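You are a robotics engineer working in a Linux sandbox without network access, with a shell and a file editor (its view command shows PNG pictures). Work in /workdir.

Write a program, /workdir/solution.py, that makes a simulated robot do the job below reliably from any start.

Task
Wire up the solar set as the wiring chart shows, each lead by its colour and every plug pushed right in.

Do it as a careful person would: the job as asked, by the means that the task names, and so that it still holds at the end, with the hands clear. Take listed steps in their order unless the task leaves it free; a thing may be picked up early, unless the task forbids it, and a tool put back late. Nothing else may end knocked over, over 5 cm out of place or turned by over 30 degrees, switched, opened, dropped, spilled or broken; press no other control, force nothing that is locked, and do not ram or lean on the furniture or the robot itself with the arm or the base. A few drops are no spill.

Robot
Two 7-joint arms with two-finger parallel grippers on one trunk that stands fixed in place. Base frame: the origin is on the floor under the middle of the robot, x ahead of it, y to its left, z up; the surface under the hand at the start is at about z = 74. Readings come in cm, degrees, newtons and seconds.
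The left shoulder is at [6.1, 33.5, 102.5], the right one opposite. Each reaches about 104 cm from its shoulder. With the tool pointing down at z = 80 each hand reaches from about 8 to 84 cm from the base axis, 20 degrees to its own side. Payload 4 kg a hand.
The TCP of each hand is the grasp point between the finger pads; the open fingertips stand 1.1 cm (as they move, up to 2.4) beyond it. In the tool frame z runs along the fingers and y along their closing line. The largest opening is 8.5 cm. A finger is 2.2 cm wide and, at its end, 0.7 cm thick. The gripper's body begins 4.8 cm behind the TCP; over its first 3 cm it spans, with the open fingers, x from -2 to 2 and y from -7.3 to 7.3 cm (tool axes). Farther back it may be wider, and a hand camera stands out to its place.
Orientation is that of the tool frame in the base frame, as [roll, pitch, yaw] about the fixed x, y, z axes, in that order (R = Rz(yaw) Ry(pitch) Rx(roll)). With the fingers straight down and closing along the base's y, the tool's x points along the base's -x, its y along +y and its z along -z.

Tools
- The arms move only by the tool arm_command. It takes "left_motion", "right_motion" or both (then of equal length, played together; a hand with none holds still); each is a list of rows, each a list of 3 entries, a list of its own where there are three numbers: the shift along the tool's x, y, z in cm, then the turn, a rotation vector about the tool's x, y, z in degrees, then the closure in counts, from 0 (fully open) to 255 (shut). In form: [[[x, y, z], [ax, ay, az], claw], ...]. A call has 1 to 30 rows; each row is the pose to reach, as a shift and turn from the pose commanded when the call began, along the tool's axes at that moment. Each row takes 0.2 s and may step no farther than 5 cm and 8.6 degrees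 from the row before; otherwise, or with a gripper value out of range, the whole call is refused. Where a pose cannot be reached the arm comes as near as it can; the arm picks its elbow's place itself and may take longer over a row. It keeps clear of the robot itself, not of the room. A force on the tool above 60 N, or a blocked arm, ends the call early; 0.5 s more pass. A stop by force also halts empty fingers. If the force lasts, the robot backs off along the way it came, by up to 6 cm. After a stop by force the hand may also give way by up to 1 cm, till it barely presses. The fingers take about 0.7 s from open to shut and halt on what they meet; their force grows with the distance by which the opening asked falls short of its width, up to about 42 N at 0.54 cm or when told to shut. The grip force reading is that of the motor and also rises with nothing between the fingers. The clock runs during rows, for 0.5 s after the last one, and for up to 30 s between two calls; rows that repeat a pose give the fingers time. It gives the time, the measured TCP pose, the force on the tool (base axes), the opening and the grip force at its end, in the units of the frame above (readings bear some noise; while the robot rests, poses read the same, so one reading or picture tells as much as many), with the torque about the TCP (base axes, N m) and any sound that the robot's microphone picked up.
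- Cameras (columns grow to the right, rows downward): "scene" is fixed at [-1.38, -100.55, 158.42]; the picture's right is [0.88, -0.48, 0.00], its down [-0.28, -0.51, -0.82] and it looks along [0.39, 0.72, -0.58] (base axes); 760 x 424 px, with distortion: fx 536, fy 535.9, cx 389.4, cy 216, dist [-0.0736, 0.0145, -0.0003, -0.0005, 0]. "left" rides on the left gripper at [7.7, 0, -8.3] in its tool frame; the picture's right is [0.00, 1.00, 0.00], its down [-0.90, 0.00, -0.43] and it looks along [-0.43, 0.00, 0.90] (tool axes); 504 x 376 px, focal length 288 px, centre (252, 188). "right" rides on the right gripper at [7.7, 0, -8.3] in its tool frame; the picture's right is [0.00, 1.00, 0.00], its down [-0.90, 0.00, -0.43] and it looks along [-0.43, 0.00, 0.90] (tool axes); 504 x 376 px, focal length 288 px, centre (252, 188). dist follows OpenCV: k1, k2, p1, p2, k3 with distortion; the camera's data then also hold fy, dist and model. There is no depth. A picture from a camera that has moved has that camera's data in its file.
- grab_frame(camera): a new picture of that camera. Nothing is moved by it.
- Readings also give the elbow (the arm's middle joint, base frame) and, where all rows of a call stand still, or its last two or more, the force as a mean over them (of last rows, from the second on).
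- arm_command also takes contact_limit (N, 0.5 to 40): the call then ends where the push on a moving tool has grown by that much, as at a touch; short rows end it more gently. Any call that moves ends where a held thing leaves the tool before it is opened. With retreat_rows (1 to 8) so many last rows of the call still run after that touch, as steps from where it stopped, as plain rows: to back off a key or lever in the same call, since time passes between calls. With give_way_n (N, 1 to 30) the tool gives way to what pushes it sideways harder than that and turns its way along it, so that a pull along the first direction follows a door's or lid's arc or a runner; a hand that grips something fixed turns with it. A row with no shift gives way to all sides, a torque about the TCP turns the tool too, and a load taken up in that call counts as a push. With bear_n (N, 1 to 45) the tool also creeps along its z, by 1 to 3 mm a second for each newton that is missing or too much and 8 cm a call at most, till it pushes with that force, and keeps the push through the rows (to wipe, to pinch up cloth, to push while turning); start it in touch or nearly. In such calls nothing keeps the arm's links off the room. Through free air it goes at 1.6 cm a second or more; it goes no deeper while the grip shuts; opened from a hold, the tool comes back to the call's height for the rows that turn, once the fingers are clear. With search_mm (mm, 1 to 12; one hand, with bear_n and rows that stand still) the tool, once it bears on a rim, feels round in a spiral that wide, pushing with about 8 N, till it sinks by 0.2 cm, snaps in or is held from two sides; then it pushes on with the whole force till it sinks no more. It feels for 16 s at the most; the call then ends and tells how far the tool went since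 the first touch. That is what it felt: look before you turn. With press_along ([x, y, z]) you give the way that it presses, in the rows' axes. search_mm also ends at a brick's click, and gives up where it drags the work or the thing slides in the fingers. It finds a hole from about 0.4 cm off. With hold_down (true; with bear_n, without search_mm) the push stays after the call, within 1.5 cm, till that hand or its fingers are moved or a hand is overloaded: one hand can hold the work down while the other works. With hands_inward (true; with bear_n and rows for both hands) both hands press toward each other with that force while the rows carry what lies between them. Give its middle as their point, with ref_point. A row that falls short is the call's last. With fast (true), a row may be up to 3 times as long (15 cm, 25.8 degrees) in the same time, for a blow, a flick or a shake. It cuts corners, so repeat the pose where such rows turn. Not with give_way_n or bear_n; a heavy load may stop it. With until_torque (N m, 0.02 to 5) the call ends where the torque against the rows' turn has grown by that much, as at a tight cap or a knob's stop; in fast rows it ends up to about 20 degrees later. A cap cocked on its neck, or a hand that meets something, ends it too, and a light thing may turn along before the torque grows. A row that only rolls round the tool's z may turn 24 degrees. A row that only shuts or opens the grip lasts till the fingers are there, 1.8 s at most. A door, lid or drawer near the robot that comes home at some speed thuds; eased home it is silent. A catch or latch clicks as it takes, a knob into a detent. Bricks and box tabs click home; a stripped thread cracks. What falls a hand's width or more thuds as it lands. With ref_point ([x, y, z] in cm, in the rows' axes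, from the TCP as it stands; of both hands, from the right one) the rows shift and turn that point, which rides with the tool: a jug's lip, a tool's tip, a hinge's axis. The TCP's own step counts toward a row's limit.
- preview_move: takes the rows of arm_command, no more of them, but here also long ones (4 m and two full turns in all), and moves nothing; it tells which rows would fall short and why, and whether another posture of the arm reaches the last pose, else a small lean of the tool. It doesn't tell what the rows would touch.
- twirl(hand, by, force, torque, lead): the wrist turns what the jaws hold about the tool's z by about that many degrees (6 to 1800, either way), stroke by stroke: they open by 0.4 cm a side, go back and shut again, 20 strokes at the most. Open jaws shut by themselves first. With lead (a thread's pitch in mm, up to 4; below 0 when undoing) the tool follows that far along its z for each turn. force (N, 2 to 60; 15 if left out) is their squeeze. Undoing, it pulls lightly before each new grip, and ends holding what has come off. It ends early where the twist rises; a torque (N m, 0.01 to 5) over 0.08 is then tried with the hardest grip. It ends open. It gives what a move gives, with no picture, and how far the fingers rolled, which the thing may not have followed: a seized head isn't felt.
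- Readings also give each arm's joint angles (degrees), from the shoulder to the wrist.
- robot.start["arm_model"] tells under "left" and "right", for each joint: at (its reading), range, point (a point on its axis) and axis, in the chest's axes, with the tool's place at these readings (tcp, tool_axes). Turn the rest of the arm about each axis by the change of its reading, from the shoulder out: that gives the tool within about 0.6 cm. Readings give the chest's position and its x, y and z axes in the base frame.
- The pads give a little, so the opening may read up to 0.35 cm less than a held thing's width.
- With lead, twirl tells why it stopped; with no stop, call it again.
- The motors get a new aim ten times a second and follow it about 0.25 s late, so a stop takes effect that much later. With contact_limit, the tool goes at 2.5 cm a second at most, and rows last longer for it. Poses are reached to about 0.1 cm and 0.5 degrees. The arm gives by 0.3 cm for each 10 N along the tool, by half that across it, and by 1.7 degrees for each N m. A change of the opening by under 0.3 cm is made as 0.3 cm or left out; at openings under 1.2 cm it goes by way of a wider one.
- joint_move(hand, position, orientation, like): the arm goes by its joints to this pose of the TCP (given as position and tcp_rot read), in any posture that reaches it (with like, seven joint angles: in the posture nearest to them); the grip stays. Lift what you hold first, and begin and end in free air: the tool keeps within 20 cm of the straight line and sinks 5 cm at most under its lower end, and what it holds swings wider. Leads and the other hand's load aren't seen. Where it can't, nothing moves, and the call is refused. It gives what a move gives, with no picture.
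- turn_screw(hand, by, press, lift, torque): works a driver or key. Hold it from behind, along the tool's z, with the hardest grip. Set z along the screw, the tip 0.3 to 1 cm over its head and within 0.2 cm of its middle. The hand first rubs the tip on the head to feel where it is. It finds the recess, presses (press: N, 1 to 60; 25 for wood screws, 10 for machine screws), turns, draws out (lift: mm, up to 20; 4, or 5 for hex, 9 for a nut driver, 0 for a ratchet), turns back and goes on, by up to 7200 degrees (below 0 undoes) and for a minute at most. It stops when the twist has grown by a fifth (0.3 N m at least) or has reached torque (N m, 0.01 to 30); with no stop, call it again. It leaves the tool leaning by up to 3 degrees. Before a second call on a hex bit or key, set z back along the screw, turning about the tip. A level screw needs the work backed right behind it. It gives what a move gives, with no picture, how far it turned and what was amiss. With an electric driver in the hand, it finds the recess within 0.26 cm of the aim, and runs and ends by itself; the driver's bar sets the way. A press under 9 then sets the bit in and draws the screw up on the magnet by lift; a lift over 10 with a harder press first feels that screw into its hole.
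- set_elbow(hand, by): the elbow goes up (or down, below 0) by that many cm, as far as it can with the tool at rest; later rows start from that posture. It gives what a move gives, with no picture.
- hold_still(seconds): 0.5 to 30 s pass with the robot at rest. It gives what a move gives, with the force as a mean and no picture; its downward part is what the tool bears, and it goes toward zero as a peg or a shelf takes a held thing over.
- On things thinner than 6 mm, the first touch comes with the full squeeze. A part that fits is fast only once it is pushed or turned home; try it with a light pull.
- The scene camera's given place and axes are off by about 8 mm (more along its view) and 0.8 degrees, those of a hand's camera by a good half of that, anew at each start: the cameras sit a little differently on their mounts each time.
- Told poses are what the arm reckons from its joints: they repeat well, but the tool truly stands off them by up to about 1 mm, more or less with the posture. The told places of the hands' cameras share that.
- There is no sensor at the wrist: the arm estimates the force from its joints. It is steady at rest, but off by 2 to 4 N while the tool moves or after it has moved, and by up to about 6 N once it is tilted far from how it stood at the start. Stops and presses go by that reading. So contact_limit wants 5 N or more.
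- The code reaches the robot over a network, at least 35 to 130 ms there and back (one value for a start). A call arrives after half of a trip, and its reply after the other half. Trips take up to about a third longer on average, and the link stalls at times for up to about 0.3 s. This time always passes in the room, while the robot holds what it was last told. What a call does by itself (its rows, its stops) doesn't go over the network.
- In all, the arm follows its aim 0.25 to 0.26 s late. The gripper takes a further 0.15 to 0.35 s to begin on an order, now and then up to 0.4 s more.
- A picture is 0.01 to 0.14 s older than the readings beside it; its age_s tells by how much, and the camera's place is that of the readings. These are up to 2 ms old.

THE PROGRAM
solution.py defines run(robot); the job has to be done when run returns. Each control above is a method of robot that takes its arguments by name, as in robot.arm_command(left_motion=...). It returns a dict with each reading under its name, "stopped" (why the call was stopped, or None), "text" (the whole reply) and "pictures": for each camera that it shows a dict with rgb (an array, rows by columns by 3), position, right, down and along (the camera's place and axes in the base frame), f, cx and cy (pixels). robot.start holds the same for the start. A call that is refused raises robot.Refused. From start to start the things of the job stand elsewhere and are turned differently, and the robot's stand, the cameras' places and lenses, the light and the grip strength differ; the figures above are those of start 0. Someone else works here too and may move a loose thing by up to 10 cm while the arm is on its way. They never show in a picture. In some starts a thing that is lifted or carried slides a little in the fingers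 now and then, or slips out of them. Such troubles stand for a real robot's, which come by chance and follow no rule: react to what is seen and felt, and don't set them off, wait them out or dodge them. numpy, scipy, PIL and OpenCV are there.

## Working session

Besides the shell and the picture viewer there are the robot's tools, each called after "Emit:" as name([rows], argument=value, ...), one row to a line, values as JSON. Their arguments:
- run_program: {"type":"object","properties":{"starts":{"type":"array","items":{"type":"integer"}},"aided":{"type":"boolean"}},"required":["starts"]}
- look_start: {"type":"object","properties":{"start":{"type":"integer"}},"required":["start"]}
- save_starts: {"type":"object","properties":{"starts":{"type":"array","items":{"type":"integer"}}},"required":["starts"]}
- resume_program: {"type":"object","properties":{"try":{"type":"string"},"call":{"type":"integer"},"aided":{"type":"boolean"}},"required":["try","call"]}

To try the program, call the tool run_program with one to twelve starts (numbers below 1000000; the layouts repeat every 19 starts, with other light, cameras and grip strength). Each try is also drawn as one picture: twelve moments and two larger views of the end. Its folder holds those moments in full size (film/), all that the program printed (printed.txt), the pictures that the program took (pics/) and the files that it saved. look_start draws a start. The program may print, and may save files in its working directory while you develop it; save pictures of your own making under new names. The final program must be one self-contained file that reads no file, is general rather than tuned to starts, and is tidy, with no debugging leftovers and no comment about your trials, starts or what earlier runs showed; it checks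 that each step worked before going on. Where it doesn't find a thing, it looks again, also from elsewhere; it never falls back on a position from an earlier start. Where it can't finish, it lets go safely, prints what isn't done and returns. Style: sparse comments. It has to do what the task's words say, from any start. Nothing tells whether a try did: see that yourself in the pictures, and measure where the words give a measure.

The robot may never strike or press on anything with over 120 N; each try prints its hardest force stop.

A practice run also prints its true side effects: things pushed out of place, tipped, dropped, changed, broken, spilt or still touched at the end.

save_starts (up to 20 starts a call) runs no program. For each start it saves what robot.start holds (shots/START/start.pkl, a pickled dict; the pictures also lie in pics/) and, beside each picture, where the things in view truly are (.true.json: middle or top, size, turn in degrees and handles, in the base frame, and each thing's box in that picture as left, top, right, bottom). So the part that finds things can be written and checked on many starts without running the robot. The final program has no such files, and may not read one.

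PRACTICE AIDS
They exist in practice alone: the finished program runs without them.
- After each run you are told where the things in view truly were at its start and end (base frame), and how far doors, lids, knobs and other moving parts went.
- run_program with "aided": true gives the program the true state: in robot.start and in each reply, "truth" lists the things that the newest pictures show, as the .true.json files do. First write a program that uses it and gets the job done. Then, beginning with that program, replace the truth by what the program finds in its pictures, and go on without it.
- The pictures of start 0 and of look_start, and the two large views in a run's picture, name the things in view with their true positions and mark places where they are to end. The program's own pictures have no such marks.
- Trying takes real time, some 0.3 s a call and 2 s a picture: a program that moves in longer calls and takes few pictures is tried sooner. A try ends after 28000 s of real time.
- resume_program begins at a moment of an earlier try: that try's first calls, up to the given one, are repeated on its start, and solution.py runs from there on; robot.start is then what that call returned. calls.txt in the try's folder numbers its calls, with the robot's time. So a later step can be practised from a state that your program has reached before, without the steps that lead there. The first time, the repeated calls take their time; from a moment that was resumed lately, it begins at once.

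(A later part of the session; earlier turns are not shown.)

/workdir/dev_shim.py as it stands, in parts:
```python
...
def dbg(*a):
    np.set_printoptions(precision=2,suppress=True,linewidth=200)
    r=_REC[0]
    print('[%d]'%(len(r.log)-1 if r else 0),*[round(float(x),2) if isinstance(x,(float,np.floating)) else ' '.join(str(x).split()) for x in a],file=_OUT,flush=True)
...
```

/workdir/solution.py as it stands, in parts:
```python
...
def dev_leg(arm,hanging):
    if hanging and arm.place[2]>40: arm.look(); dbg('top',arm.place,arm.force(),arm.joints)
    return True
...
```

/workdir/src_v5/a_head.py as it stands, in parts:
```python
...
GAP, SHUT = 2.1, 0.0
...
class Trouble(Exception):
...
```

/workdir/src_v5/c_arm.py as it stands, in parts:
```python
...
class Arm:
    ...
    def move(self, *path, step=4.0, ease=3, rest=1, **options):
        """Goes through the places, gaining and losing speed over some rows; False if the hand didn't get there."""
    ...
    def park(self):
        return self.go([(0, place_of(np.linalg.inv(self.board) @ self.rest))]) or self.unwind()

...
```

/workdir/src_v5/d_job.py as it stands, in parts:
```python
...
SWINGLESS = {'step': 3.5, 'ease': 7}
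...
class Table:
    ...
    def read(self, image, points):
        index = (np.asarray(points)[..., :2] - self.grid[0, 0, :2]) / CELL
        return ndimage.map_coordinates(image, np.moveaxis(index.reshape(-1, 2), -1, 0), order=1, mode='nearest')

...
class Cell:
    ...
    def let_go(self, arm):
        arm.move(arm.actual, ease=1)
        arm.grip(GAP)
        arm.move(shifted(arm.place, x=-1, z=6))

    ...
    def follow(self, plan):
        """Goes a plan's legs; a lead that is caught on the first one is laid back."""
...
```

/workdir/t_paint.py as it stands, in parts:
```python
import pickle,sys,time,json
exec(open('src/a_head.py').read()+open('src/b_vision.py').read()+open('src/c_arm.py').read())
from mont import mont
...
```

```bash
cd /workdir && sed -n 1,330p src/d_job.py
```

```text
# ---------------------------------------------------------------- planning

STAND_OFF = -11.0
CARRY_HEIGHT = 9.5
LEAD_LENGTH = 47.0

# The paces at which the legs of a path are gone.
FEELING = {'contact_limit': SNAG}
BRISK = {'step': 3.5}
SLOW = {'step': 0.6}
SWINGLESS = {'step': 3.5, 'ease': 7}


class Plan(collections.namedtuple('Plan', 'cost arm target grasp legs landing socket')):
    @property
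    def path(self):
        return [place for _, places in self.legs for place in places]


def grasp_of(plug, roll=0.0):
    """The hand's place to take a plug's body, a little behind its middle, just clear of the table."""
    return place_of(plug @ frame([0, 0, 0, 0, 0, roll]) @ frame([-0.38, 0, 0.025 * abs(roll) - 0.31, 0, 12]))


def clear_grasps(plug, seated):
    """The most upright grasp that keeps off the boxes, if any, in a list."""
    grasps = (grasp_of(plug, roll) for roll in (0, 3, -3, 6, -6, 9, -9))
    return [grasp for grasp in grasps if is_clear(grasp, seated, 0.3)][:1]


def seat(socket, roll=0.0):
    """The pose of a plug that is home in its socket."""
    return frame([*(SOCKETS[socket] - [1.35, 0, 0]), 0, 0, roll])


def seat_grasps(socket, seated):
    """The (cost, grasp) ways to hold a plug in a socket."""
    grasps = [(1.5 * abs(roll), grasp_of(seat(socket, roll))) for roll in (0, -12, 12, -24, 24)]
    return [(cost, grasp) for cost, grasp in grasps if is_clear(grasp, seated - {socket}, 0.2)]


def raised(place, height=CARRY_HEIGHT, x=np.inf):
    return np.r_[min(place[0], x), place[1], height, place[3:]]


def hanging_over(spot, yaw, lift=3.0):
    """The hand's place from which the whole lead hangs down over a spot."""
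    return np.r_[spot + 4.5 * heading(yaw), LEAD_LENGTH + lift, yaw, 45, 0]


def low_path(grasp, goal):
    return [raised(grasp), raised(grasp, x=STAND_OFF), raised(goal, x=-8)]


def lifting(arm, out, yaw):
    """The easiest path that drags a lead's near end to where the arm can rise, and lifts it till it all but hangs."""
    paths = []
    for shift, share in itertools.product(range(-40, 41, 8), (0, 1)):
        y = out[1] + shift
        turned = [np.r_[-12, y, z, yaw, pitch, 0] for z, pitch in ((34, 35), (27, 30), (20, 20), (12, 12))]
        risen = turned[np.argmin(arm.strain(turned) + [0, 5, 10, 15])]
        path = [shifted(out, y=share * shift), turned[-1], risen, hanging_over([-16, y], yaw, -5)]
        paths.append((arm.effort([out, *path]) + 0.7 * abs(shift) + share, path))
    return min(paths, key=first)[1]


def laying(spot, goal):
    """The legs that carry a hanging lead over a spot, and lay it from there towards the goal."""
    # As the cord is laid it draws the far plug along, and pushes it outward.
    top = hanging_over(spot + [1, 4 * np.sign(spot[1] - goal[1])], goal[3])
    end = raised(goal, x=-8)
    laid = raised(end, max(LEAD_LENGTH - np.linalg.norm(end[:2] - top[:2]), CARRY_HEIGHT))
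    return [(SWINGLESS, [top]), (SWINGLESS, [shifted(top, z=-4), laid, end])]


class Table:
    """The leads on the table, as they were last seen from above."""

    def __init__(self):
        self.grid = level_grid(0.3)
        self.map = {colour: np.zeros(self.grid.shape[:2], np.float32) for colour in CHART}

    def note(self, view):
        paint = {colour: view.sample(amount, self.grid) for colour, amount in view.paint().items()}
        shaded = ndimage.distance_transform_edt(np.max([paint[c] for c in CHROMA], axis=0) < 0.5) * CELL < 0.8
        paint['black'] = np.maximum(paint['black'], view.sample(view.dark_lines, self.grid)) * ~shaded
        strongest = np.max(list(paint.values()), axis=0)
        seen = view.sample(view.free, self.grid) > 0.99
        seen &= on_table(self.grid, 0.6 if view.arm.calibrated else 2)
        for colour in CHART:
            self.map[colour][seen] = (paint[colour] * (paint[colour] >= strongest))[seen]

    def read(self, image, points):
        index = (np.asarray(points)[..., :2] - self.grid[0, 0, :2]) / CELL
        return ndimage.map_coordinates(image, np.moveaxis(index.reshape(-1, 2), -1, 0), order=1, mode='nearest')

    def crowding(self, colour):
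        """How likely a plug that is laid at each point is to end up against another lead."""
        room = ndimage.distance_transform_edt(np.max([self.map[c] for c in CHART if c != colour], axis=0) < 0.5) * CELL
        return ndimage.gaussian_filter(1.0 * (room < 2.2), 1.8 / CELL)

    def hindrance(self, colour, grasp):
        """How much lies where the fingers would come down, from 0 to 1."""
        points = np.mgrid[-1.35:1.4:0.15, -2:2.05:0.15, 0:1].reshape(3, -1).T
        under = apply(frame(grasp[:4]), points)
        cover = [self.read(self.map[c], under) * ((c != colour) | (np.abs(points[:, 1]) > 1.0)) for c in CHART]
        return min(1.0, 8 * np.mean(np.max(cover, axis=0) > 0.5))

    def points(self, colour):
        pieces, _ = ndimage.label(self.map[colour] > 0.35, np.ones((3, 3)))
        large = (pieces > 0) & (np.bincount(pieces.ravel())[pieces] > 40)
        return self.grid[::2, ::2][large[::2, ::2]][:, :2]

    def cord(self, colour):
        """Points on a lead, and the distance along it from each to each."""
        points = self.points(colour)
        if not 30 < len(points) < 2000:
            raise Trouble(f'the {colour} lead was not seen')
        gaps = spatial.distance_matrix(points, points)
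        links = np.maximum(csgraph.minimum_spanning_tree(gaps * (gaps < 5)).toarray(), gaps * (gaps < 0.7))
        along = csgraph.dijkstra(links, directed=False)
        joined = max(np.isfinite(along), key=np.sum)
        return points[joined], along[np.ix_(joined, joined)]


class Planner:
    """Weighs the next moves for one lead; with each attempt it puts up with more."""

    def __init__(self, cell, colour, attempt, seated):
        self.cell, self.table, self.colour, self.attempt, self.seated = cell, cell.table, colour, attempt, seated
        self.empty = sorted(set(CHART[colour]) - seated)
        self.anchors = [SOCKETS[socket] for socket in CHART[colour] if socket in seated]
        self.crowding = self.table.crowding(colour)
        seats = [(*option, socket) for socket in self.empty for option in seat_grasps(socket, seated)]
        self.seats = {arm: arm.turns(seats) for arm in cell.arms}
        self.spots = {socket: self.spots_beside(socket) for socket in self.empty if not self.anchors}
        rests = [(np.array([x, y], float), yaw) for y in range(-84, 16, 4)
                 for x, yaw in ((-9, 0), (-13, 0), (-14, -90), (-14, 90), (-18, -90), (-18, 90))]
        self.rests = [(self.lying(xy, yaw, self.empty) + self.staleness(xy) + self.curl(yaw, self.anchors), xy, yaw)
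                      for xy, yaw in rests if all(np.linalg.norm(xy - anchor[:2]) < 32 for anchor in self.anchors)]

    def staleness(self, xy, reach=2.5):
        return 40 * sum(np.linalg.norm(xy - before) < reach for before in self.cell.tried[self.colour])

    def curl(self, side, anchors):
        """A lead that is laid away from its second socket ends in a standing loop."""
        return 30 * any((SOCKETS[socket][1] - anchor[1]) * side < 0 for socket in self.empty for anchor in anchors)

    def lying(self, xy, yaw, sockets):
        """How ill a plug would lie there, to be taken to one of the sockets."""
        ways = [(strain + cost + 0.1 * abs(grasp[3] - goal[3]), cost, arm, low_path(grasp, goal)) for arm in self.cell.arms
                for strain, grasp in arm.turns([(0, grasp_of(frame([*xy, 0.6, yaw])))])
                for cost, goal, socket in self.seats[arm] if socket in sockets]
        onward = min([150] + [cost + arm.effort(path) for _, cost, arm, path in sorted(ways, key=first)[:2]])
        return onward + self.table.read(self.crowding, [xy + k * heading(yaw) for k in (0, -3, -7)]) @ [80, 30, 10]

    def spots_beside(self, socket):
        """Where the far plug may be laid while the near one goes to this socket."""
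        others, y = set(self.empty) - {socket}, SOCKETS[socket][1]
        spots = [(abs(x + 17) + 6 * excess(-21, x) + abs(abs(side) - 27) + self.curl(side, [SOCKETS[socket]]),
                  np.array([x, y + side]), 80 * np.sign(side))
                 for x in range(-24, -11, 2) for side in (-32, -29, -26, -23, -20, 20, 23, 26, 29, 32)]
        return [(cost + self.lying(xy, yaw, others) + self.staleness(xy, 5), xy) for cost, xy, yaw in spots if on_table(xy, 5)]

    def ways(self, arm, grasp):
        """The (cost, legs, landing, socket) ways on from a grasp of a plug: to a socket, or to a better place."""
        up, out, _ = low_path(grasp, grasp)
        lift = functools.lru_cache()(lambda yaw: lifting(arm, out, yaw))
        for socket in self.empty:
            for cost, goal, _ in [option for option in self.seats[arm] if option[2] == socket][:4]:
                if self.anchors:
                    yield cost, [(FEELING, [up, out]), (BRISK, low_path(grasp, goal)[2:])], goal[:2], socket
                    continue
                lifted = lift(360 * round(goal[3] / 360))
                legs = [(FEELING, [up, out]), (BRISK, lifted), (SLOW, [shifted(lifted[-1], z=7)])]
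                cost += 0.7 * abs(lifted[-1][1] - out[1])
                costs, spots = zip(*self.spots[socket])
                for k in np.argsort(arm.strain([laying(spot, goal)[0][1][0] for spot in spots]) + costs)[:3]:
                    yield cost + costs[k], legs + laying(spots[k], goal), spots[k], socket
        rests = [(cost + 0.5 * np.linalg.norm(xy - grasp[:2]), grasp_of(frame([*xy, 0.68, yaw]))) for cost, xy, yaw in self.rests
                 if np.linalg.norm(xy - grasp[:2]) > 8 or abs(wrap(yaw - grasp[3])) > 45]
        for cost, goal in arm.turns(rests)[:8]:
            yield cost + 120 + 20 * self.attempt, [(FEELING, [up, out]), (BRISK, [raised(goal), goal])], goal[:2], None

    def ranked(self, plans):
        plans = [plan._replace(cost=plan.cost + plan.arm.effort(plan.path) + 20 * (plan.arm is not self.cell.active))
                 for plan in plans]
        plans = (plan for plan in sorted(plans, key=first) if plan.cost < np.inf
                 and all(is_clear(place, self.seated, 0.2) for place in between(plan.path, 4, 15)))
        return list(itertools.islice(plans, 8))

    def bother(self, grasp):
        """The cost of what lies in the way of a grasp of a plug; inf if that is too much."""
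        cost = 120 * self.table.hindrance(self.colour, grasp)
        return cost if cost < 42 + 5 * self.attempt else np.inf

    def by_plug(self, plugs):
        takes = [(self.bother(grasp) + self.staleness(plug[:2, 3]), overlap, grasp, plug)
                 for plug, overlap in plugs for grasp in clear_grasps(plug, self.seated)]
        takes = [(cost + 100 * (plugs[0][1] - overlap) + 2 * abs(grasp[5]), grasp, plug)
                 for cost, overlap, grasp, plug in takes if cost < 55 + 5 * self.attempt]
        return self.ranked(Plan(taking + cost, arm, plug, grasp, *way) for arm in self.cell.arms
                           for taking, grasp, plug in arm.turns(takes) for cost, *way in self.ways(arm, grasp))

    def by_seated(self, plugs):
        """Plans that unplug the wired end and lay the whole lead anew; that is a late resort."""
        if not self.anchors or self.attempt % 3 < 2:
            return []
        socket, = self.seated.intersection(CHART[self.colour])
        anew = Planner(self.cell, self.colour, self.attempt, self.seated - {socket})
        return anew.ranked(Plan(taking + cost, arm, seat(socket), grasp, legs, landing, goal) for arm in self.cell.arms
                           for taking, grasp in arm.turns(seat_grasps(socket, self.seated))[:2]
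                           for cost, legs, landing, goal in anew.ways(arm, shifted(grasp, x=-2.5)) if goal)

    def cord_grasps(self, plugs):
        """The (cost, grasp, cord's pose, length to the loose end, length to the socket) ways to take the cord."""
        points, along = self.table.cord(self.colour)
        gaps = np.linalg.norm(points - (self.anchors or [points[0]])[0][:2], axis=1)
        lengths = along[gaps.argmin()] + gaps.min()
        ends = [np.linalg.norm(points - plug[:2, 3], axis=1).argmin() for plug, _ in plugs] or [lengths.argmax()]
        tails = along[ends].min(axis=0)
        for k in np.flatnonzero(tails > 3.5)[::3]:
            near = np.linalg.norm(points - points[k], axis=1) < 1.6
            middle = points[near].mean(axis=0)
            spread, axes = np.linalg.eigh((points[near] - middle).T @ (points[near] - middle) / near.sum())
            if spread[0] > 0.08 or spread[1] < 0.5:
                continue
            yaw = bearing(axes[:, 1] * -np.sign(tails[near] @ (points[near] - middle) @ axes[:, 1]))
            pose = frame([*middle, 0.3, yaw])
            cost = 4 * tails[k] + 6 * excess(tails[k], 15) + self.staleness(middle) + 5 * excess(abs(middle[0] + 16), 10)
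            for flip in (0, 180):
                grasps = ((abs(askew) + pitch, np.r_[middle, 0.03 + 0.018 * pitch, yaw + flip + askew, pitch, 0])
                          for askew in (0, 20, -20, 40, -40) for pitch in (0, 10))
                for awkward, grasp in itertools.islice((g for g in grasps if is_clear(g[1], self.seated)), 1):
                    awkward += 100 * self.table.hindrance(self.colour, grasp)
                    yield cost + awkward, grasp, pose, tails[k], min(lengths[k], LEAD_LENGTH - tails[k])

    def tugs(self, arm, grasp, pose, tail, length):
        """The (cost, legs, landing) ways to lift the loose end by the cord and lay it on a free place."""
        tail, options = min(tail, 15), []
        own = self.table.points(self.colour)
        for cost, xy, yaw in self.rests:
            hand_yaw = yaw + wrap(grasp[3] - place_of(pose)[3])
            top = np.r_[xy - 3 * heading(yaw), 26, hand_yaw, 0, 0]
            down = np.r_[xy - tail * heading(yaw), 0.9, hand_yaw, 0, 0]
            for anchor in self.anchors:
                top[2] = max(tail + 4, min(tail + 8, np.sqrt(excess((length - 4) ** 2, ((top[:2] - anchor[:2]) ** 2).sum())) + 5))
                cost += 30 * excess(max(np.linalg.norm(p[:3] - anchor) for p in (top, down)), length - 2)
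            if not self.anchors:
                cost += 6 * excess(10, np.linalg.norm(own - xy, axis=1).min())
            if on_table(down, 7):
                options.append((cost + np.linalg.norm(xy - grasp[:2]), down, top, xy))
        for cost, down, top, xy in arm.turns(options)[:6]:
            top = np.r_[top[:3], down[3:]]
            out = raised(grasp, x=STAND_OFF)
            laid = [raised(top, min(top[2], tail + 3)), raised(down, 3), down]
            yield cost, [(FEELING, [raised(grasp, 4), out, np.r_[out[:2], top[2:]], top]), (BRISK, laid)], xy

    def by_cord(self, plugs):
        takes = list(self.cord_grasps(plugs))
        return self.ranked(Plan(taking + cost, arm, pose, grasp, legs, landing, None) for arm in self.cell.arms
                           for taking, grasp, pose, *lengths in arm.turns(takes)[:8]
                           for cost, legs, landing in self.tugs(arm, grasp, pose, *lengths))


# ---------------------------------------------------------------- the job

class Cell:
    def __init__(self, robot):
        self.robot, self.reply = robot, robot.start
        self.arms = [Arm(self, side) for side in ('left', 'right')]
        self.active = None
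        self.table = Table()
        self.seated = set()
        self.tried = {colour: [] for colour in CHART}
        self.expected = {}

    def find_board(self):
        views = [View(arm, self.robot.start['pictures'][arm.side]) for arm in self.arms]
        spots = [dark_spots(view) for view in views]
        votes, place = match_row(np.concatenate(spots))
        for (yaw, tilt), arm in itertools.product(((0, 25), (-40, 25), (40, 25), (0, 45)), self.arms):
            if votes < 7.5 and arm.move(np.r_[arm.place[:2], max(arm.place[2], 32), yaw, tilt, 0], rest=2):
                spots.append(dark_spots(arm.look()))
                votes, place = max((votes, place), match_row(spots[-1]), match_row(np.concatenate(spots[-2:])), key=first)
        dbg('board', votes, place)
        if votes < 5.5:
            raise Trouble('the solar set was not found')
        for view in views:
            view.arm.site = view.arm.board = frame(place + [0, 0, TABLE_HEIGHT, 0])
            view.update()
            self.table.note(view)

    def use(self, arm):
        if arm is not self.active:
            for other in self.arms:
                if other is not arm:
                    other.park()
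            self.active = arm
        if not arm.calibrated and not arm.calibrate():
            raise Trouble(f'the {arm.side} camera could not be set right')

    def go(self, options):
        """Takes the hand that gets there most easily to one of the (cost, place) options; gives its arm."""
        def effort(arm):
            return min(arm.turns(options), key=first, default=[999])[0] + 12 * (arm is not self.active)

        for arm in sorted(self.arms, key=effort):
            if effort(arm) < 999:
                self.use(arm)
                arm.claw = GAP
                if arm.go(options):
                    return arm
        return None

    def look_from(self, options):
        arm = self.go(options)
        view = arm and arm.look()
        if view:
            self.table.note(view)
        return view

    def overview(self, y):
        """A picture of the table's whole depth round y."""
        return self.look_from([(0.7 * abs(side) + 0.3 * abs(yaw) + tilt,
                                np.r_[np.array([-14, y + side]) - back * heading(yaw), 28, yaw, tilt, 0])
                               for side in (0, -8, 8, -16, 16) for yaw in (0, -30, 30) for tilt, back in ((0, 3.3), (15, 10.6))])

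    def find(self, colour):
        """The loose plugs of a lead, looked for where they should be and then all over the table."""
```

```bash
cd /workdir && sed -n 330,620p src/d_job.py
```

```text
        """The loose plugs of a lead, looked for where they should be and then all over the table."""
        points = self.table.points(colour)
        y = self.expected.pop(colour, np.median(points[:, 1]) + 4 if len(points) else -38)
        self.table.map[colour][:] = 0
        anchors = [SOCKETS[socket][1] for socket in CHART[colour] if socket in self.seated]
        farther = [at for at in (5, -17, -39, -61, -83) if abs(at - y) > 8 and all(abs(at - a) < 45 for a in anchors)]
        for at in [y] + sorted(farther, key=lambda at: abs(at - y)):
            view = self.overview(at)
            plugs = find_plugs(view, colour) if view else []
            dbg('find', colour, at, *[np.r_[place_of(p)[[0, 1, 3]].round(1), o] for p, o in plugs[:3]])
            if plugs and plugs[0][1] > 0.66:
                return [plug for plug in plugs[:3] if plug[1] > plugs[0][1] - 0.15]
        return []

    def choose(self, plans):
        """The first of the plans that its arm can follow; the hand is then over the grasp."""
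        for plan in plans:
            self.use(plan.arm)
            plan.arm.claw = GAP
            seated = [shifted(raised(plan.path[-1], 4.5), x=6.5)] if plan.socket else []
            if plan.arm.reach(shifted(plan.grasp, z=6)) and plan.arm.can_follow([plan.grasp, *plan.path, *seated]):
                dbg('plan', plan.cost, plan.arm.side, plan.grasp[[0, 1, 3, 5]].round(), plan.landing, plan.path[-1][[0, 1, 3, 5]].round(), plan.socket)
                return plan
            dbg('cannot', plan.arm.side, plan.grasp[[0, 1, 3, 5]].round(), plan.landing, plan.socket, _REC[0].log[-1][2].get('text', '')[17:150])
        return None

    def sight(self, arm, place):
        if not arm.reach(place):
            raise Trouble('the hand did not get to the lead')
        view = arm.look()
        self.table.note(view)
        return view

    def sight_aside(self, arm, grasp, height):
        """A second picture of what is to be grasped, to tell its height by."""
        sides = [shifted(grasp, *(step * heading(grasp[3] + 90)), z=height) for step in (7, -7, 5, -5)]
        sides = [side for side in sides if is_clear(side, self.seated, 1.5)] + [shifted(grasp, z=height + 5)]
        return self.sight(arm, sides[np.argmin(arm.strain(sides) + 4 * np.arange(len(sides)))])

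    def pick(self, planner, plan):
        """Takes a plug by its body; gives the hand's pose as seen from the plug."""
        def grasp_at(pose):
            grasps = clear_grasps(pose, self.seated)
            if not grasps or abs(wrap(grasps[0][3] - plan.grasp[3])) > 45:
                raise Trouble('the plug does not lie as it seemed')
            return place_of(frame(grasps[0]), plan.grasp[3])

        arm, colour = plan.arm, planner.colour
        above = self.sight(arm, shifted(plan.grasp, z=6))
        near = [(np.linalg.norm((pose - plan.target)[:2, 3]), pose) for pose, overlap in find_plugs(above, colour) if overlap > 0.62]
        distance, plug = min(near, key=first, default=(np.inf, None))
        if distance > 2.5:
            raise Trouble('the plug is not where it was')
        plug, overlap = locate_plug([above, self.sight_aside(arm, grasp_at(plug), 7)], colour, plug)
        grasp = grasp_at(plug)
        if colour == 'black':
            # Its shadow can make it seem higher than it lies.
            grasp[2] = max(grasp[2] - 0.5, 0.06 + 0.019 * abs(grasp[4]) + 0.025 * abs(grasp[5]))
        self.table.note(above)
        dbg('hover', place_of(plug), overlap, self.table.hindrance(colour, grasp))
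        if overlap < 0.62 or planner.bother(grasp) == np.inf:
            raise Trouble('the plug does not lie free')
        if not (arm.move(shifted(grasp, z=6), shifted(grasp, z=3)) and arm.settle(grasp, **FEELING)):
            arm.move(shifted(grasp, z=6))
            raise Trouble('something lies under the fingers')
        opening = arm.grip(SHUT)
        hold = place_of(np.linalg.inv(plug @ frame([0, 0, 0, 0, 0, grasp[5]])) @ frame(arm.actual))
        dbg('gripped', opening, arm.reading('finger_force'), hold, arm.force())
        if not 1.1 < opening < 1.35:
            self.let_go(arm)
            raise Trouble('the fingers missed the plug')
        return frame(hold * [1, 0, 1, 0, 1, 0])

    def hold_seated(self, arm, grasp):
        """Shuts the fingers on a plug in its socket; gives their opening."""
        return arm.grip(SHUT) if arm.settle(grasp, **FEELING) else GAP

    def unplug(self, planner, plan):
        """Draws a lead's wired plug out of its socket; gives the hand's pose as seen from the plug."""
        arm = plan.arm
        if 1.1 < self.hold_seated(arm, plan.grasp) < 1.35:
            for force in (10, 18, 26, 34, 42):
                going = arm.bear(shifted(plan.grasp, x=-0.3), -force)
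                dbg('pull', force, arm.actual - plan.grasp, arm.force(), arm.opening)
                if not going or arm.actual[0] < plan.grasp[0] - 0.55:
                    break
            if arm.move(shifted(plan.grasp, x=-2.5), step=0.7) and arm.opening > 1.1:
                self.seated -= set(CHART[planner.colour])
                return frame(grasp_of(np.eye(4)))
        self.let_go(arm)
        raise Trouble('the plug did not come out')

    def let_go(self, arm):
        arm.move(arm.actual, ease=1)
        arm.grip(GAP)
        arm.move(shifted(arm.place, x=-1, z=6))

    def put_down(self, arm, colour):
        """Lays what the hand holds on a free place of the table close by."""
        here = arm.place
        if arm.opening > 0.1:
            depths = (-11, -9, -7) if abs(wrap(here[3])) < 45 else (-17, -15, -13, -11)
            places = [np.r_[x, here[1] + side, 0.45, here[3], 12, 0] for x in depths for side in range(-10, 11, 2)]
            costs = (60 * self.table.read(self.table.crowding(colour), places) + arm.strain(places)
                     + np.linalg.norm((places - here)[:, :2], axis=1))
            place = places[np.argmin(costs)]
            arm.move(raised(here, max(here[2], CARRY_HEIGHT)), raised(place), place, **FEELING)
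        self.expected[colour] = arm.place[1]
        self.let_go(arm)

    def push(self, arm, socket, home):
        """Pushes along the socket, ever harder and at last rocking; True once the plug snaps in."""
        mouth, reached = frame(SOCKETS[socket]), [-0.75]
        for force, tilt in ((7, 0), (13, 0), (19, 0), (25, 0), (31, 0), (31, 3), (31, 6), (31, 0), (31, -3), (31, -6), (43, 0)):
            tilted = place_of(mouth @ frame([0, 0, 0, 0, tilt]) @ np.linalg.inv(mouth) @ frame(home), home[3])
            if tilt < 0 and not is_clear(tilted, self.seated, 0):
                continue
            going = arm.bear(shifted(tilted, x=reached[-1] + (0.15 if force < 15 else 0.35)), force)
            reached.append(arm.actual[0] - tilted[0])
            dbg('push', force, arm.actual - home, arm.force(), 'snap' in self.reply['text'], arm.opening)
            if 'snap' in self.reply['text']:
                if arm.opening > 1.1:
                    arm.bear(shifted(tilted, x=reached[-1] + 0.15), 20)
                    dbg('after', arm.actual - home, arm.force(), arm.opening)
                return True
            if going and force > 15 and reached[-1] > max(0.15, reached[2] + 0.5):
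                return self.shove(arm, socket, home[5])
            if not going or reached[-1] > 0.55 or (force == 13 and reached[2] < min(reached[1] + 0.06, -0.2)):
                break
        return False

    def shove(self, arm, socket, roll):
        """Takes a plug that is half in and slides in the fingers by its neck, and pushes it from behind."""
        neck = place_of(seat(socket, roll) @ frame([-2.45, 0, -0.45, 0, 6]), arm.place[3])
        arm.move(arm.actual, ease=1)
        arm.grip(GAP)
        dev_look(arm)
        if arm.settle(shifted(neck, x=-0.9)) and 0.2 < arm.grip(SHUT) < 1.1:
            dev_look(arm)
            for force in (10, 20, 27, 34, 41):
                going = arm.bear(shifted(neck, x=arm.actual[0] - neck[0] + 0.3), force)
                dbg('shove', force, arm.actual - neck, arm.force(), 'snap' in self.reply['text'], arm.opening)
                if 'snap' in self.reply['text']:
                    return True
                if not going or arm.actual[0] > neck[0] + 0.8:
                    break
        dbg('noshove', arm.opening)
        return False

    def insert(self, arm, socket, hold, above):
        home = place_of(seat(socket, above[5]) @ hold, above[3])
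        if not arm.settle(shifted(home, x=-4, z=4), shifted(home, x=-2.7, z=0.3), shifted(home, x=-1.7)):
            return False
        dev_look(arm)
        snapped = self.push(arm, socket, home)
        for rise in (-0.4, 0.4):
            if not snapped and arm.opening > 1.1 and arm.actual[0] < home[0] + 0.55:
                arm.move(arm.actual, shifted(home, x=-1.9), step=1)
                snapped = arm.settle(shifted(home, x=-1.7, z=rise)) and self.push(arm, socket, shifted(home, z=rise))
        if snapped:
            self.let_go(arm)
            self.seated.add(socket)
        else:
            arm.move(arm.actual, shifted(arm.actual, x=-3), step=1)
        return snapped

    def follow(self, plan):
        """Goes a plan's legs; a lead that is caught on the first one is laid back."""
        arm, start = plan.arm, plan.arm.place
        for k, (pace, places) in enumerate(plan.legs):
            if pace is SWINGLESS and len(places) == 1:
                arm.make_room(places[0])
            if not (arm.move(*places, rest=2, **pace) and dev_leg(arm, pace is SWINGLESS)):
                if k == 0:
                    arm.move(raised(start, min(arm.place[2], CARRY_HEIGHT)), shifted(start, z=0.4), **FEELING)
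                    self.let_go(arm)
                return False
        return True

    def carry(self, take, planner, plan):
        """Takes a plug to its socket, or to a place from where it can be taken there."""
        arm, hold = plan.arm, take(planner, plan)
        carried = self.follow(plan)
        dbg('carried', carried, arm.opening, arm.force(), self.reply['t'])
        if not carried or arm.opening < 1.1:
            raise Trouble('the plug could not be carried')
        self.expected[planner.colour] = plan.landing[1]
        if not plan.socket:
            self.let_go(arm)
        elif not self.insert(arm, plan.socket, hold, plan.path[-1]):
            raise Trouble('the plug did not go home')

    def tug(self, planner, plan):
        """Takes a lead by its cord and lays its loose end where it can be taken."""
        arm = plan.arm
        views = [self.sight(arm, shifted(plan.grasp, z=9)), self.sight_aside(arm, plan.grasp, 9)]
        middle = locate_cord(views, planner.colour, plan.target)
        dbg('located', middle, plan.grasp[:2])
        if middle is None:
            raise Trouble('the cord is not where it was')
        grasp = np.r_[middle[:2], max(middle[2] - 0.7, plan.grasp[2]), plan.grasp[3:]]
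        if not (is_clear(grasp, self.seated, 0.2) and arm.move(raised(grasp, 9), shifted(grasp, z=2.5))):
            raise Trouble('the cord does not lie free')
        arm.settle(grasp, **FEELING)
        held = 0.1 < arm.grip(SHUT) < 1.4
        dbg('cord', arm.opening, arm.actual, arm.force())
        if held and not self.follow(plan):
            raise Trouble('the cord is caught')
        dbg('tugged', arm.opening, arm.force())
        self.expected[planner.colour] = arm.place[1]
        self.let_go(arm)

    def advance(self, colour, attempt):
        """Makes the best move that there is for a lead."""
        plugs = self.find(colour)
        planner = Planner(self, colour, attempt, set(self.seated))
        for plans, action in ((planner.by_plug, functools.partial(self.carry, self.pick)),
                              (planner.by_seated, functools.partial(self.carry, self.unplug)),
                              (planner.by_cord, self.tug)):
            dbg({'by_cord': 'TUG', 'by_seated': 'ANEW', 'by_plug': 'PLUG'}[plans.__name__])
            plan = self.choose(plans(plugs))
            if plan:
                self.tried[colour].append(plan.target[:2, 3])
                return action(planner, plan)
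        raise Trouble(f'the {colour} lead cannot be taken')

    def press_home(self):
        """Feels for each wired plug and presses it in once more, as cords may have drawn it back."""
        for socket in [socket for socket in SOCKETS if socket in self.seated]:
            arm = self.go([(cost, shifted(grasp, z=4)) for cost, grasp in seat_grasps(socket, self.seated)])
            if not arm:
                continue
            grasp = shifted(arm.place, z=-4)
            opening = self.hold_seated(arm, grasp)
            if opening < 1.1:
                self.seated.remove(socket)
            elif opening < 1.35:
                for force in (12, 20, 20):
                    arm.bear(shifted(grasp, x=arm.actual[0] - grasp[0] + 0.15), force)
                    dbg('press', socket, arm.actual - grasp, arm.force(), arm.opening, 'snap' in self.reply['text'])
            dbg('pressed', socket, opening)
            self.let_go(arm)

    def inspect(self):
        """Looks at all sockets from the front; one whose hole shows twice is empty."""
        holes = collections.Counter()
        for y in (-2, -14, -26, -38, -50, -62, -74):
            view = self.look_from([(0.5 * abs(yaw) + abs(tilt - 35), self.arms[0].aimed(np.array([0, y, 5]), 30, yaw, tilt))
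                                   for yaw in (0, -20, 20, -40, 40) for tilt in (20, 35, 50)])
            holes.update(socket for socket in self.seated if view and find_ring(view, SOCKETS[socket], 0.3) is not None)
        dbg('inspect', dict(holes))
        self.seated -= {socket for socket, count in holes.items() if count > 1}

    def missing(self):
        return [colour for colour in CHART if not set(CHART[colour]) <= self.seated]

    def wire(self):
        self.find_board()
        for _ in range(ROUNDS):
            for colour, attempt in itertools.product(CHART, range(ATTEMPTS)):
                try:
                    if colour in self.missing():
                        self.advance(colour, attempt)
                except (Trouble, ValueError, self.robot.Refused) as trouble:
                    dbg('TROUBLE', trouble if isinstance(trouble, Trouble) else repr(trouble))
                    if self.active and self.active.claw == SHUT:
                        self.put_down(self.active, colour)
            self.press_home()
            self.inspect()
            if not self.missing():
                return


def run(robot):
    cell = Cell(robot)
    try:
        cell.wire()
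    except (Trouble, ValueError, robot.Refused) as trouble:
        print(f'Stopped: {trouble}.')
    for arm in cell.arms:
        arm.park()
    dbg('END', cell.missing())
    print(f"Not wired: {', '.join(cell.missing())}." if cell.missing() else 'All leads are wired.')
```

```bash
cd /workdir && ls runs | awk -F_ '{print $1}' | sort | uniq -c | tr '\n' ' '; echo; python3 - <<'E'
import re,glob
rows=[]
for f in sorted(glob.glob('runs/0[0-9][0-9]_start*/dbg.txt')):
    n=int(f.split('/')[1][:3])
    if n<11: continue
    L=open(f).read().splitlines()
    col=None
    for i,l in enumerate(L):
        m=re.match(r'\[\d+\] find (\w+)',l)
        if m: col=m.group(1)
        if ' gripped ' in l:
            nums=[float(x) for x in re.findall(r'-?\d+\.?\d*(?:e-?\d+)?',l.split('gripped')[1])]
            # outcome
            out=''
            for l2 in L[i+1:i+40]:
                if 'TROUBLE' in l2: out=l2.split('TROUBLE')[1]; break
                if ' find ' in l2 or 'press' in l2: break
            rows.append((nums[4],nums[0],nums[-1],f.split('/')[1],col,out,nums[2]))
rows.sort(reverse=True)
print(len(rows))
for r in rows[:30]: print(r)
import numpy as np
print(np.percentile([r[0] for r in rows],[1,5,25,50,75,95,99]))
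print('by force')
for r in sorted(rows,key=lambda r:-r[2])[:15]: print(r)
E
```

```text
      3 013      10 014      12 028 
374
(0.1, 1.15, 10.01, '028_start52', 'blue', ' the plug could not be carried', -0.33)
(0.05, 0.0, 5.8, '014_start1', 'black', ' the fingers missed the plug', -0.46)
(0.0, 0.0, 5.1, '014_start1', 'black', ' the fingers missed the plug', -0.54)
(-0.03, 1.16, -1.9, '014_start11', 'yellow', ' the plug could not be carried', -0.33)
(-0.06, 1.16, 9.4, '014_start10', 'white', ' the plug could not be carried', -0.3)
(-0.12, 1.19, 6.6, '028_start46', 'blue', '', -0.42)
(-0.13, 1.15, 0.7, '013_start12', 'black', '', -0.34)
(-0.14, 1.21, 1.8, '028_start54', 'yellow', '', -0.35)
(-0.16, 1.19, -1.0, '014_start5', 'black', '', -0.4)
(-0.16, 1.16, 3.0, '014_start1', 'orange', '', -0.34)
(-0.17, 1.21, 7.1, '014_start4', 'green', '', -0.34)
(-0.17, 1.21, 5.8, '014_start4', 'white', '', -0.35)
(-0.17, 1.21, 5.0, '014_start4', 'orange', '', -0.43)
(-0.17, 1.21, 4.2, '014_start4', 'green', '', -0.33)
(-0.18, 1.21, 6.9, '014_start4', 'black', '', -0.32)
(-0.18, 1.21, 5.2, '014_start4', 'blue', '', -0.34)
(-0.18, 1.2, 0.3, '014_start3', 'black', '', -0.39)
(-0.19, 1.21, 2.3, '014_start4', 'red', '', -0.45)
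(-0.19, 1.2, 1.3, '014_start12', 'black', '', -0.37)
(-0.19, 1.16, 5.0, '014_start4', 'blue', '', -0.34)
(-0.19, 1.16, 3.8, '014_start4', 'red', '', -0.35)
(-0.2, 1.21, 6.9, '014_start4', 'blue', '', -0.44)
(-0.2, 1.21, 4.1, '014_start4', 'black', '', -0.49)
(-0.2, 1.21, 3.6, '014_start4', 'yellow', '', -0.34)
(-0.2, 1.2, -0.7, '013_start6', 'red', '', -0.39)
(-0.2, 1.16, 5.7, '014_start4', 'yellow', '', -0.4)
(-0.2, 1.16, 3.1, '014_start4', 'orange', '', -0.41)
(-0.21, 1.2, 6.4, '014_start3', 'white', '', -0.42)
(-0.21, 1.2, 3.1, '014_start3', 'blue', '', -0.39)
(-0.21, 1.2, 2.3, '014_start3', 'yellow', '', -0.44)
[-0.38   -0.35   -0.31   -0.285  -0.25   -0.19   -0.0519]
by force
(0.1, 1.15, 10.01, '028_start52', 'blue', ' the plug could not be carried', -0.33)
(-0.06, 1.16, 9.4, '014_start10', 'white', ' the plug could not be carried', -0.3)
(-0.23, 1.2, 9.0, '014_start11', 'green', '', -0.49)
(-0.37, 1.2, 8.9, '028_start38', 'red', '', -0.4)
(-0.23, 1.2, 7.7, '028_start38', 'white', '', -0.36)
(-0.17, 1.21, 7.1, '014_start4', 'green', '', -0.34)
(-0.22, 1.2, 7.0, '014_start3', 'black', '', -0.43)
(-0.18, 1.21, 6.9, '014_start4', 'black', '', -0.32)
(-0.2, 1.21, 6.9, '014_start4', 'blue', '', -0.44)
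(-0.26, 1.19, 6.89, '014_start16', 'red', '', -0.42)
(-0.31, 1.19, 6.8, '014_start5', 'red', '', -0.39)
(-0.12, 1.19, 6.6, '028_start46', 'blue', '', -0.42)
(-0.21, 1.2, 6.4, '014_start3', 'white', '', -0.42)
(-0.25, 1.19, 6.3, '028_start47', 'blue', '', -0.4)
(-0.23, 1.17, 6.1, '028_start38', 'black', '', -0.37)
```

```bash
cd /workdir && python3 - <<'E'
p='src/d_job.py'
s=open(p).read()
old="""        if not 1.1 < opening < 1.35:
            self.let_go(arm)
            raise Trouble('the fingers missed the plug')
"""
new="""        if not 1.1 < opening < 1.35 or hold[2] > -0.07:
            self.let_go(arm)
            raise Trouble('the fingers did not get round the plug')
"""
assert old in s
s=s.replace(old,new)
old="""    for arm in cell.arms:
        arm.park()
"""
new="""    for arm in cell.arms:
        if arm.claw == SHUT:
            cell.let_go(arm)
        arm.park()
"""
assert old in s
s=s.replace(old,new)
open(p,'w').write(s)
E
cat > final.py <<'E'
import re,sys
s=''.join(open('/workdir/src/'+f).read() for f in ('a_head.py','b_vision.py','c_arm.py','d_job.py'))
s=''.join(l for l in s.splitlines(True) if not re.match(r'\s*(dbg|dev_look)\(',l))
def sub(a,b):
    global s
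    assert s.count(a)==1,a
    s=s.replace(a,b)
sub("if not (arm.move(*places, rest=2, **pace) and dev_leg(arm, pace is SWINGLESS)):","if not arm.move(*places, rest=2, **pace):")
sub("except (Trouble, ValueError, self.robot.Refused) as trouble:","except (Trouble, ValueError, self.robot.Refused):")
sub("""        carried = self.follow(plan)
        if not carried or arm.opening < 1.1:""","""        if not self.follow(plan) or arm.opening < 1.1:""")
assert not re.search(r'dbg|dev_|_REC|truth',s)
open('/workdir/solution.py','w').write(s)
E
python3 final.py && python3 -m py_compile solution.py && (python3 -m pyflakes solution.py || python3 -m flake8 solution.py || echo nolint); wc solution.py; grep -n '#' solution.py; awk 'length>130{print FILENAME": "FNR": "length}' solution.py; grep -n -B3 -A1 '^# ---' solution.py | head -60
```

```text
nolint
 1291  8143 66824 solution.py
18:# The leads that lie nearest to the boxes come first, before wired ones hang over them.
35:TABLE = (-29.5, -1.0, -100.0, 26.0)     # its free part: x from, x to, y from, y to
37:# The parts of a plug, as (x, radius) at both ends, from the middle of its body.
42:# Chroma (red less green, blue less green) of the leads, in units of the table's own colour.
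47:STIFFNESS = np.array([1100, 1100, 1100, 1100, 275, 275, 275])      # of the joints, in N m per radian
50:SNAG = 14.0     # N
110:# ---------------------------------------------------------------- pictures
187:            # Where the picture is overexposed, clipped channels shift the hue of these two.
210:# ---------------------------------------------------------------- the board
287:# ---------------------------------------------------------------- plugs
416:# ---------------------------------------------------------------- the arms
703:# ---------------------------------------------------------------- planning
709:# The paces at which the legs of a path are gone.
771:    # As the cord is laid it draws the far plug along, and pushes it outward.
968:# ---------------------------------------------------------------- the job
1084:            # Its shadow can make it seem higher than it lies.
solution.py: 1077: 133
107-    return (x > TABLE[0] + margin) & (x < TABLE[1] - margin) & (y > TABLE[2] + margin) & (y < TABLE[3] - margin)
108-
109-
110:# ---------------------------------------------------------------- pictures
111-
--
207-        return ((strongest > 0.5) & (strongest > paint[colour])).astype(np.float32)
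208-
209-
210:# ---------------------------------------------------------------- the board
211-
--
284-    return [np.abs(pixels) for pixels in misses(optimize.least_squares(weighed, start).x)]
285-
286-
287:# ---------------------------------------------------------------- plugs
288-
--
413-    return sorted(plugs, key=lambda plug: -plug[1])
414-
415-
416:# ---------------------------------------------------------------- the arms
417-
--
700-        return self.calibrated
701-
702-
703:# ---------------------------------------------------------------- planning
704-
--
965-                           for cost, legs, landing in self.tugs(arm, grasp, pose, *lengths))
966-
967-
968:# ---------------------------------------------------------------- the job
969-
python3.13: No module named pyflakes
python3.13: No module named flake8
```

```bash
cd /workdir && cat > lint.py <<'E'
import ast,symtable,builtins,re
src=open('/workdir/solution.py').read()
top=symtable.symtable(src,'s','exec')
G={s.get_name() for s in top.get_symbols() if s.is_assigned() or s.is_imported() or s.is_namespace()}
def used_below(t,name):
    return any((name in c.get_identifiers() and c.lookup(name).is_free()) or used_below(c,name) for c in t.get_children())
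def walk(t,path):
    for s in t.get_symbols():
        n=s.get_name()
        if s.is_global() and s.is_referenced() and n not in G and not hasattr(builtins,n): print('UNDEF',path,n)
        if t.get_type()=='function' and s.is_local() and not s.is_referenced() and n not in('_','self','.0') and not used_below(t,n): print('unused',path,n)
    for c in t.get_children(): walk(c,path+'.'+c.get_name())
walk(top,'')
tree=ast.parse(src)
for n in ast.walk(tree):
    if isinstance(n,(ast.FunctionDef,ast.ClassDef)) and not n.name.startswith('__') and len(re.findall(r'\b'+n.name+r'\b',src))<2: print('never used',n.name)
for g in G:
    if len(re.findall(r'\b'+g+r'\b',src))<2: print('global unused',g)
for a in set(re.findall(r'self\.(\w+)',src)):
    if len(re.findall(r'\b'+a+r'\b',src))<2: print('attr once',a)
E
python3 lint.py; awk 'length>122{print FNR": "length": "$0}' solution.py
```

```text
unused .View.unhidden side
unused .fit_plug colour
unused .fit_plug margin
unused .fit_plug.misses now
unused .locate_cord colour
unused .locate_cord pieces
unused .hull_points fittings
unused .Arm.lead place
unused .clear_grasps seated
unused .seat_grasps socket
unused .seat_grasps seated
unused .Table.crowding colour
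unused .Table.hindrance colour
unused .Table.hindrance under
unused .Planner.__init__ seats
unused .Planner.lying xy
unused .Planner.lying yaw
unused .Planner.lying sockets
unused .Planner.spots_beside others
unused .Planner.spots_beside y
unused .Planner.by_seated plugs
unused .Cell.overview y
unused .Cell.find anchors
unused .Cell.inspect y
never used run
global unused run
183: 124:             gloss = {'orange': ramp(red, 1.1, 1.65) * ramp(red - np.maximum(green, blue), 0, 0.12) * ramp(green, 0.95, 1.1),
364: 124:     return fit_plug(views, colour, frame([x, y, max(resting, z - 0.35), yaw, pitch]), [1, 1, 0, 20, 0], (0.35,))[0], overlap
369: 125:     trials = np.array(list(itertools.product([0], np.arange(-3, 3.05, 0.1), np.arange(0.25, 5.6, 0.25), range(-30, 31, 10))))
586: 124:         return np.where((stretch > 27) & (stretch < 72.5), cost + 8 * excess(stretch, 68) + 5 * excess(34, stretch), np.inf)
595: 128:         return sorted([(cost + strain, *more) for (cost, *more), strain in zip(options, strains) if strain < np.inf], key=first)
853: 123:         ways = [(strain + cost + 0.1 * abs(grasp[3] - goal[3]), cost, arm, low_path(grasp, goal)) for arm in self.cell.arms
865: 127:         return [(cost + self.lying(xy, yaw, others) + self.staleness(xy, 5), xy) for cost, xy, yaw in spots if on_table(xy, 5)]
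882: 129:         rests = [(cost + 0.5 * np.linalg.norm(xy - grasp[:2]), grasp_of(frame([*xy, 0.68, yaw]))) for cost, xy, yaw in self.rests
949: 130:                 top[2] = max(tail + 4, min(tail + 8, np.sqrt(excess((length - 4) ** 2, ((top[:2] - anchor[:2]) ** 2).sum())) + 5))
1028: 129:                                for side in (0, -8, 8, -16, 16) for yaw in (0, -30, 30) for tilt, back in ((0, 3.3), (15, 10.6))])
1077: 133:         near = [(np.linalg.norm((pose - plan.target)[:2, 3]), pose) for pose, overlap in find_plugs(above, colour) if overlap > 0.62]
1138: 128:         for force, tilt in ((7, 0), (13, 0), (19, 0), (25, 0), (31, 0), (31, 3), (31, 6), (31, 0), (31, -3), (31, -6), (43, 0)):
1257: 124:             view = self.look_from([(0.5 * abs(yaw) + abs(tilt - 35), self.arms[0].aimed(np.array([0, y, 5]), 30, yaw, tilt))
```

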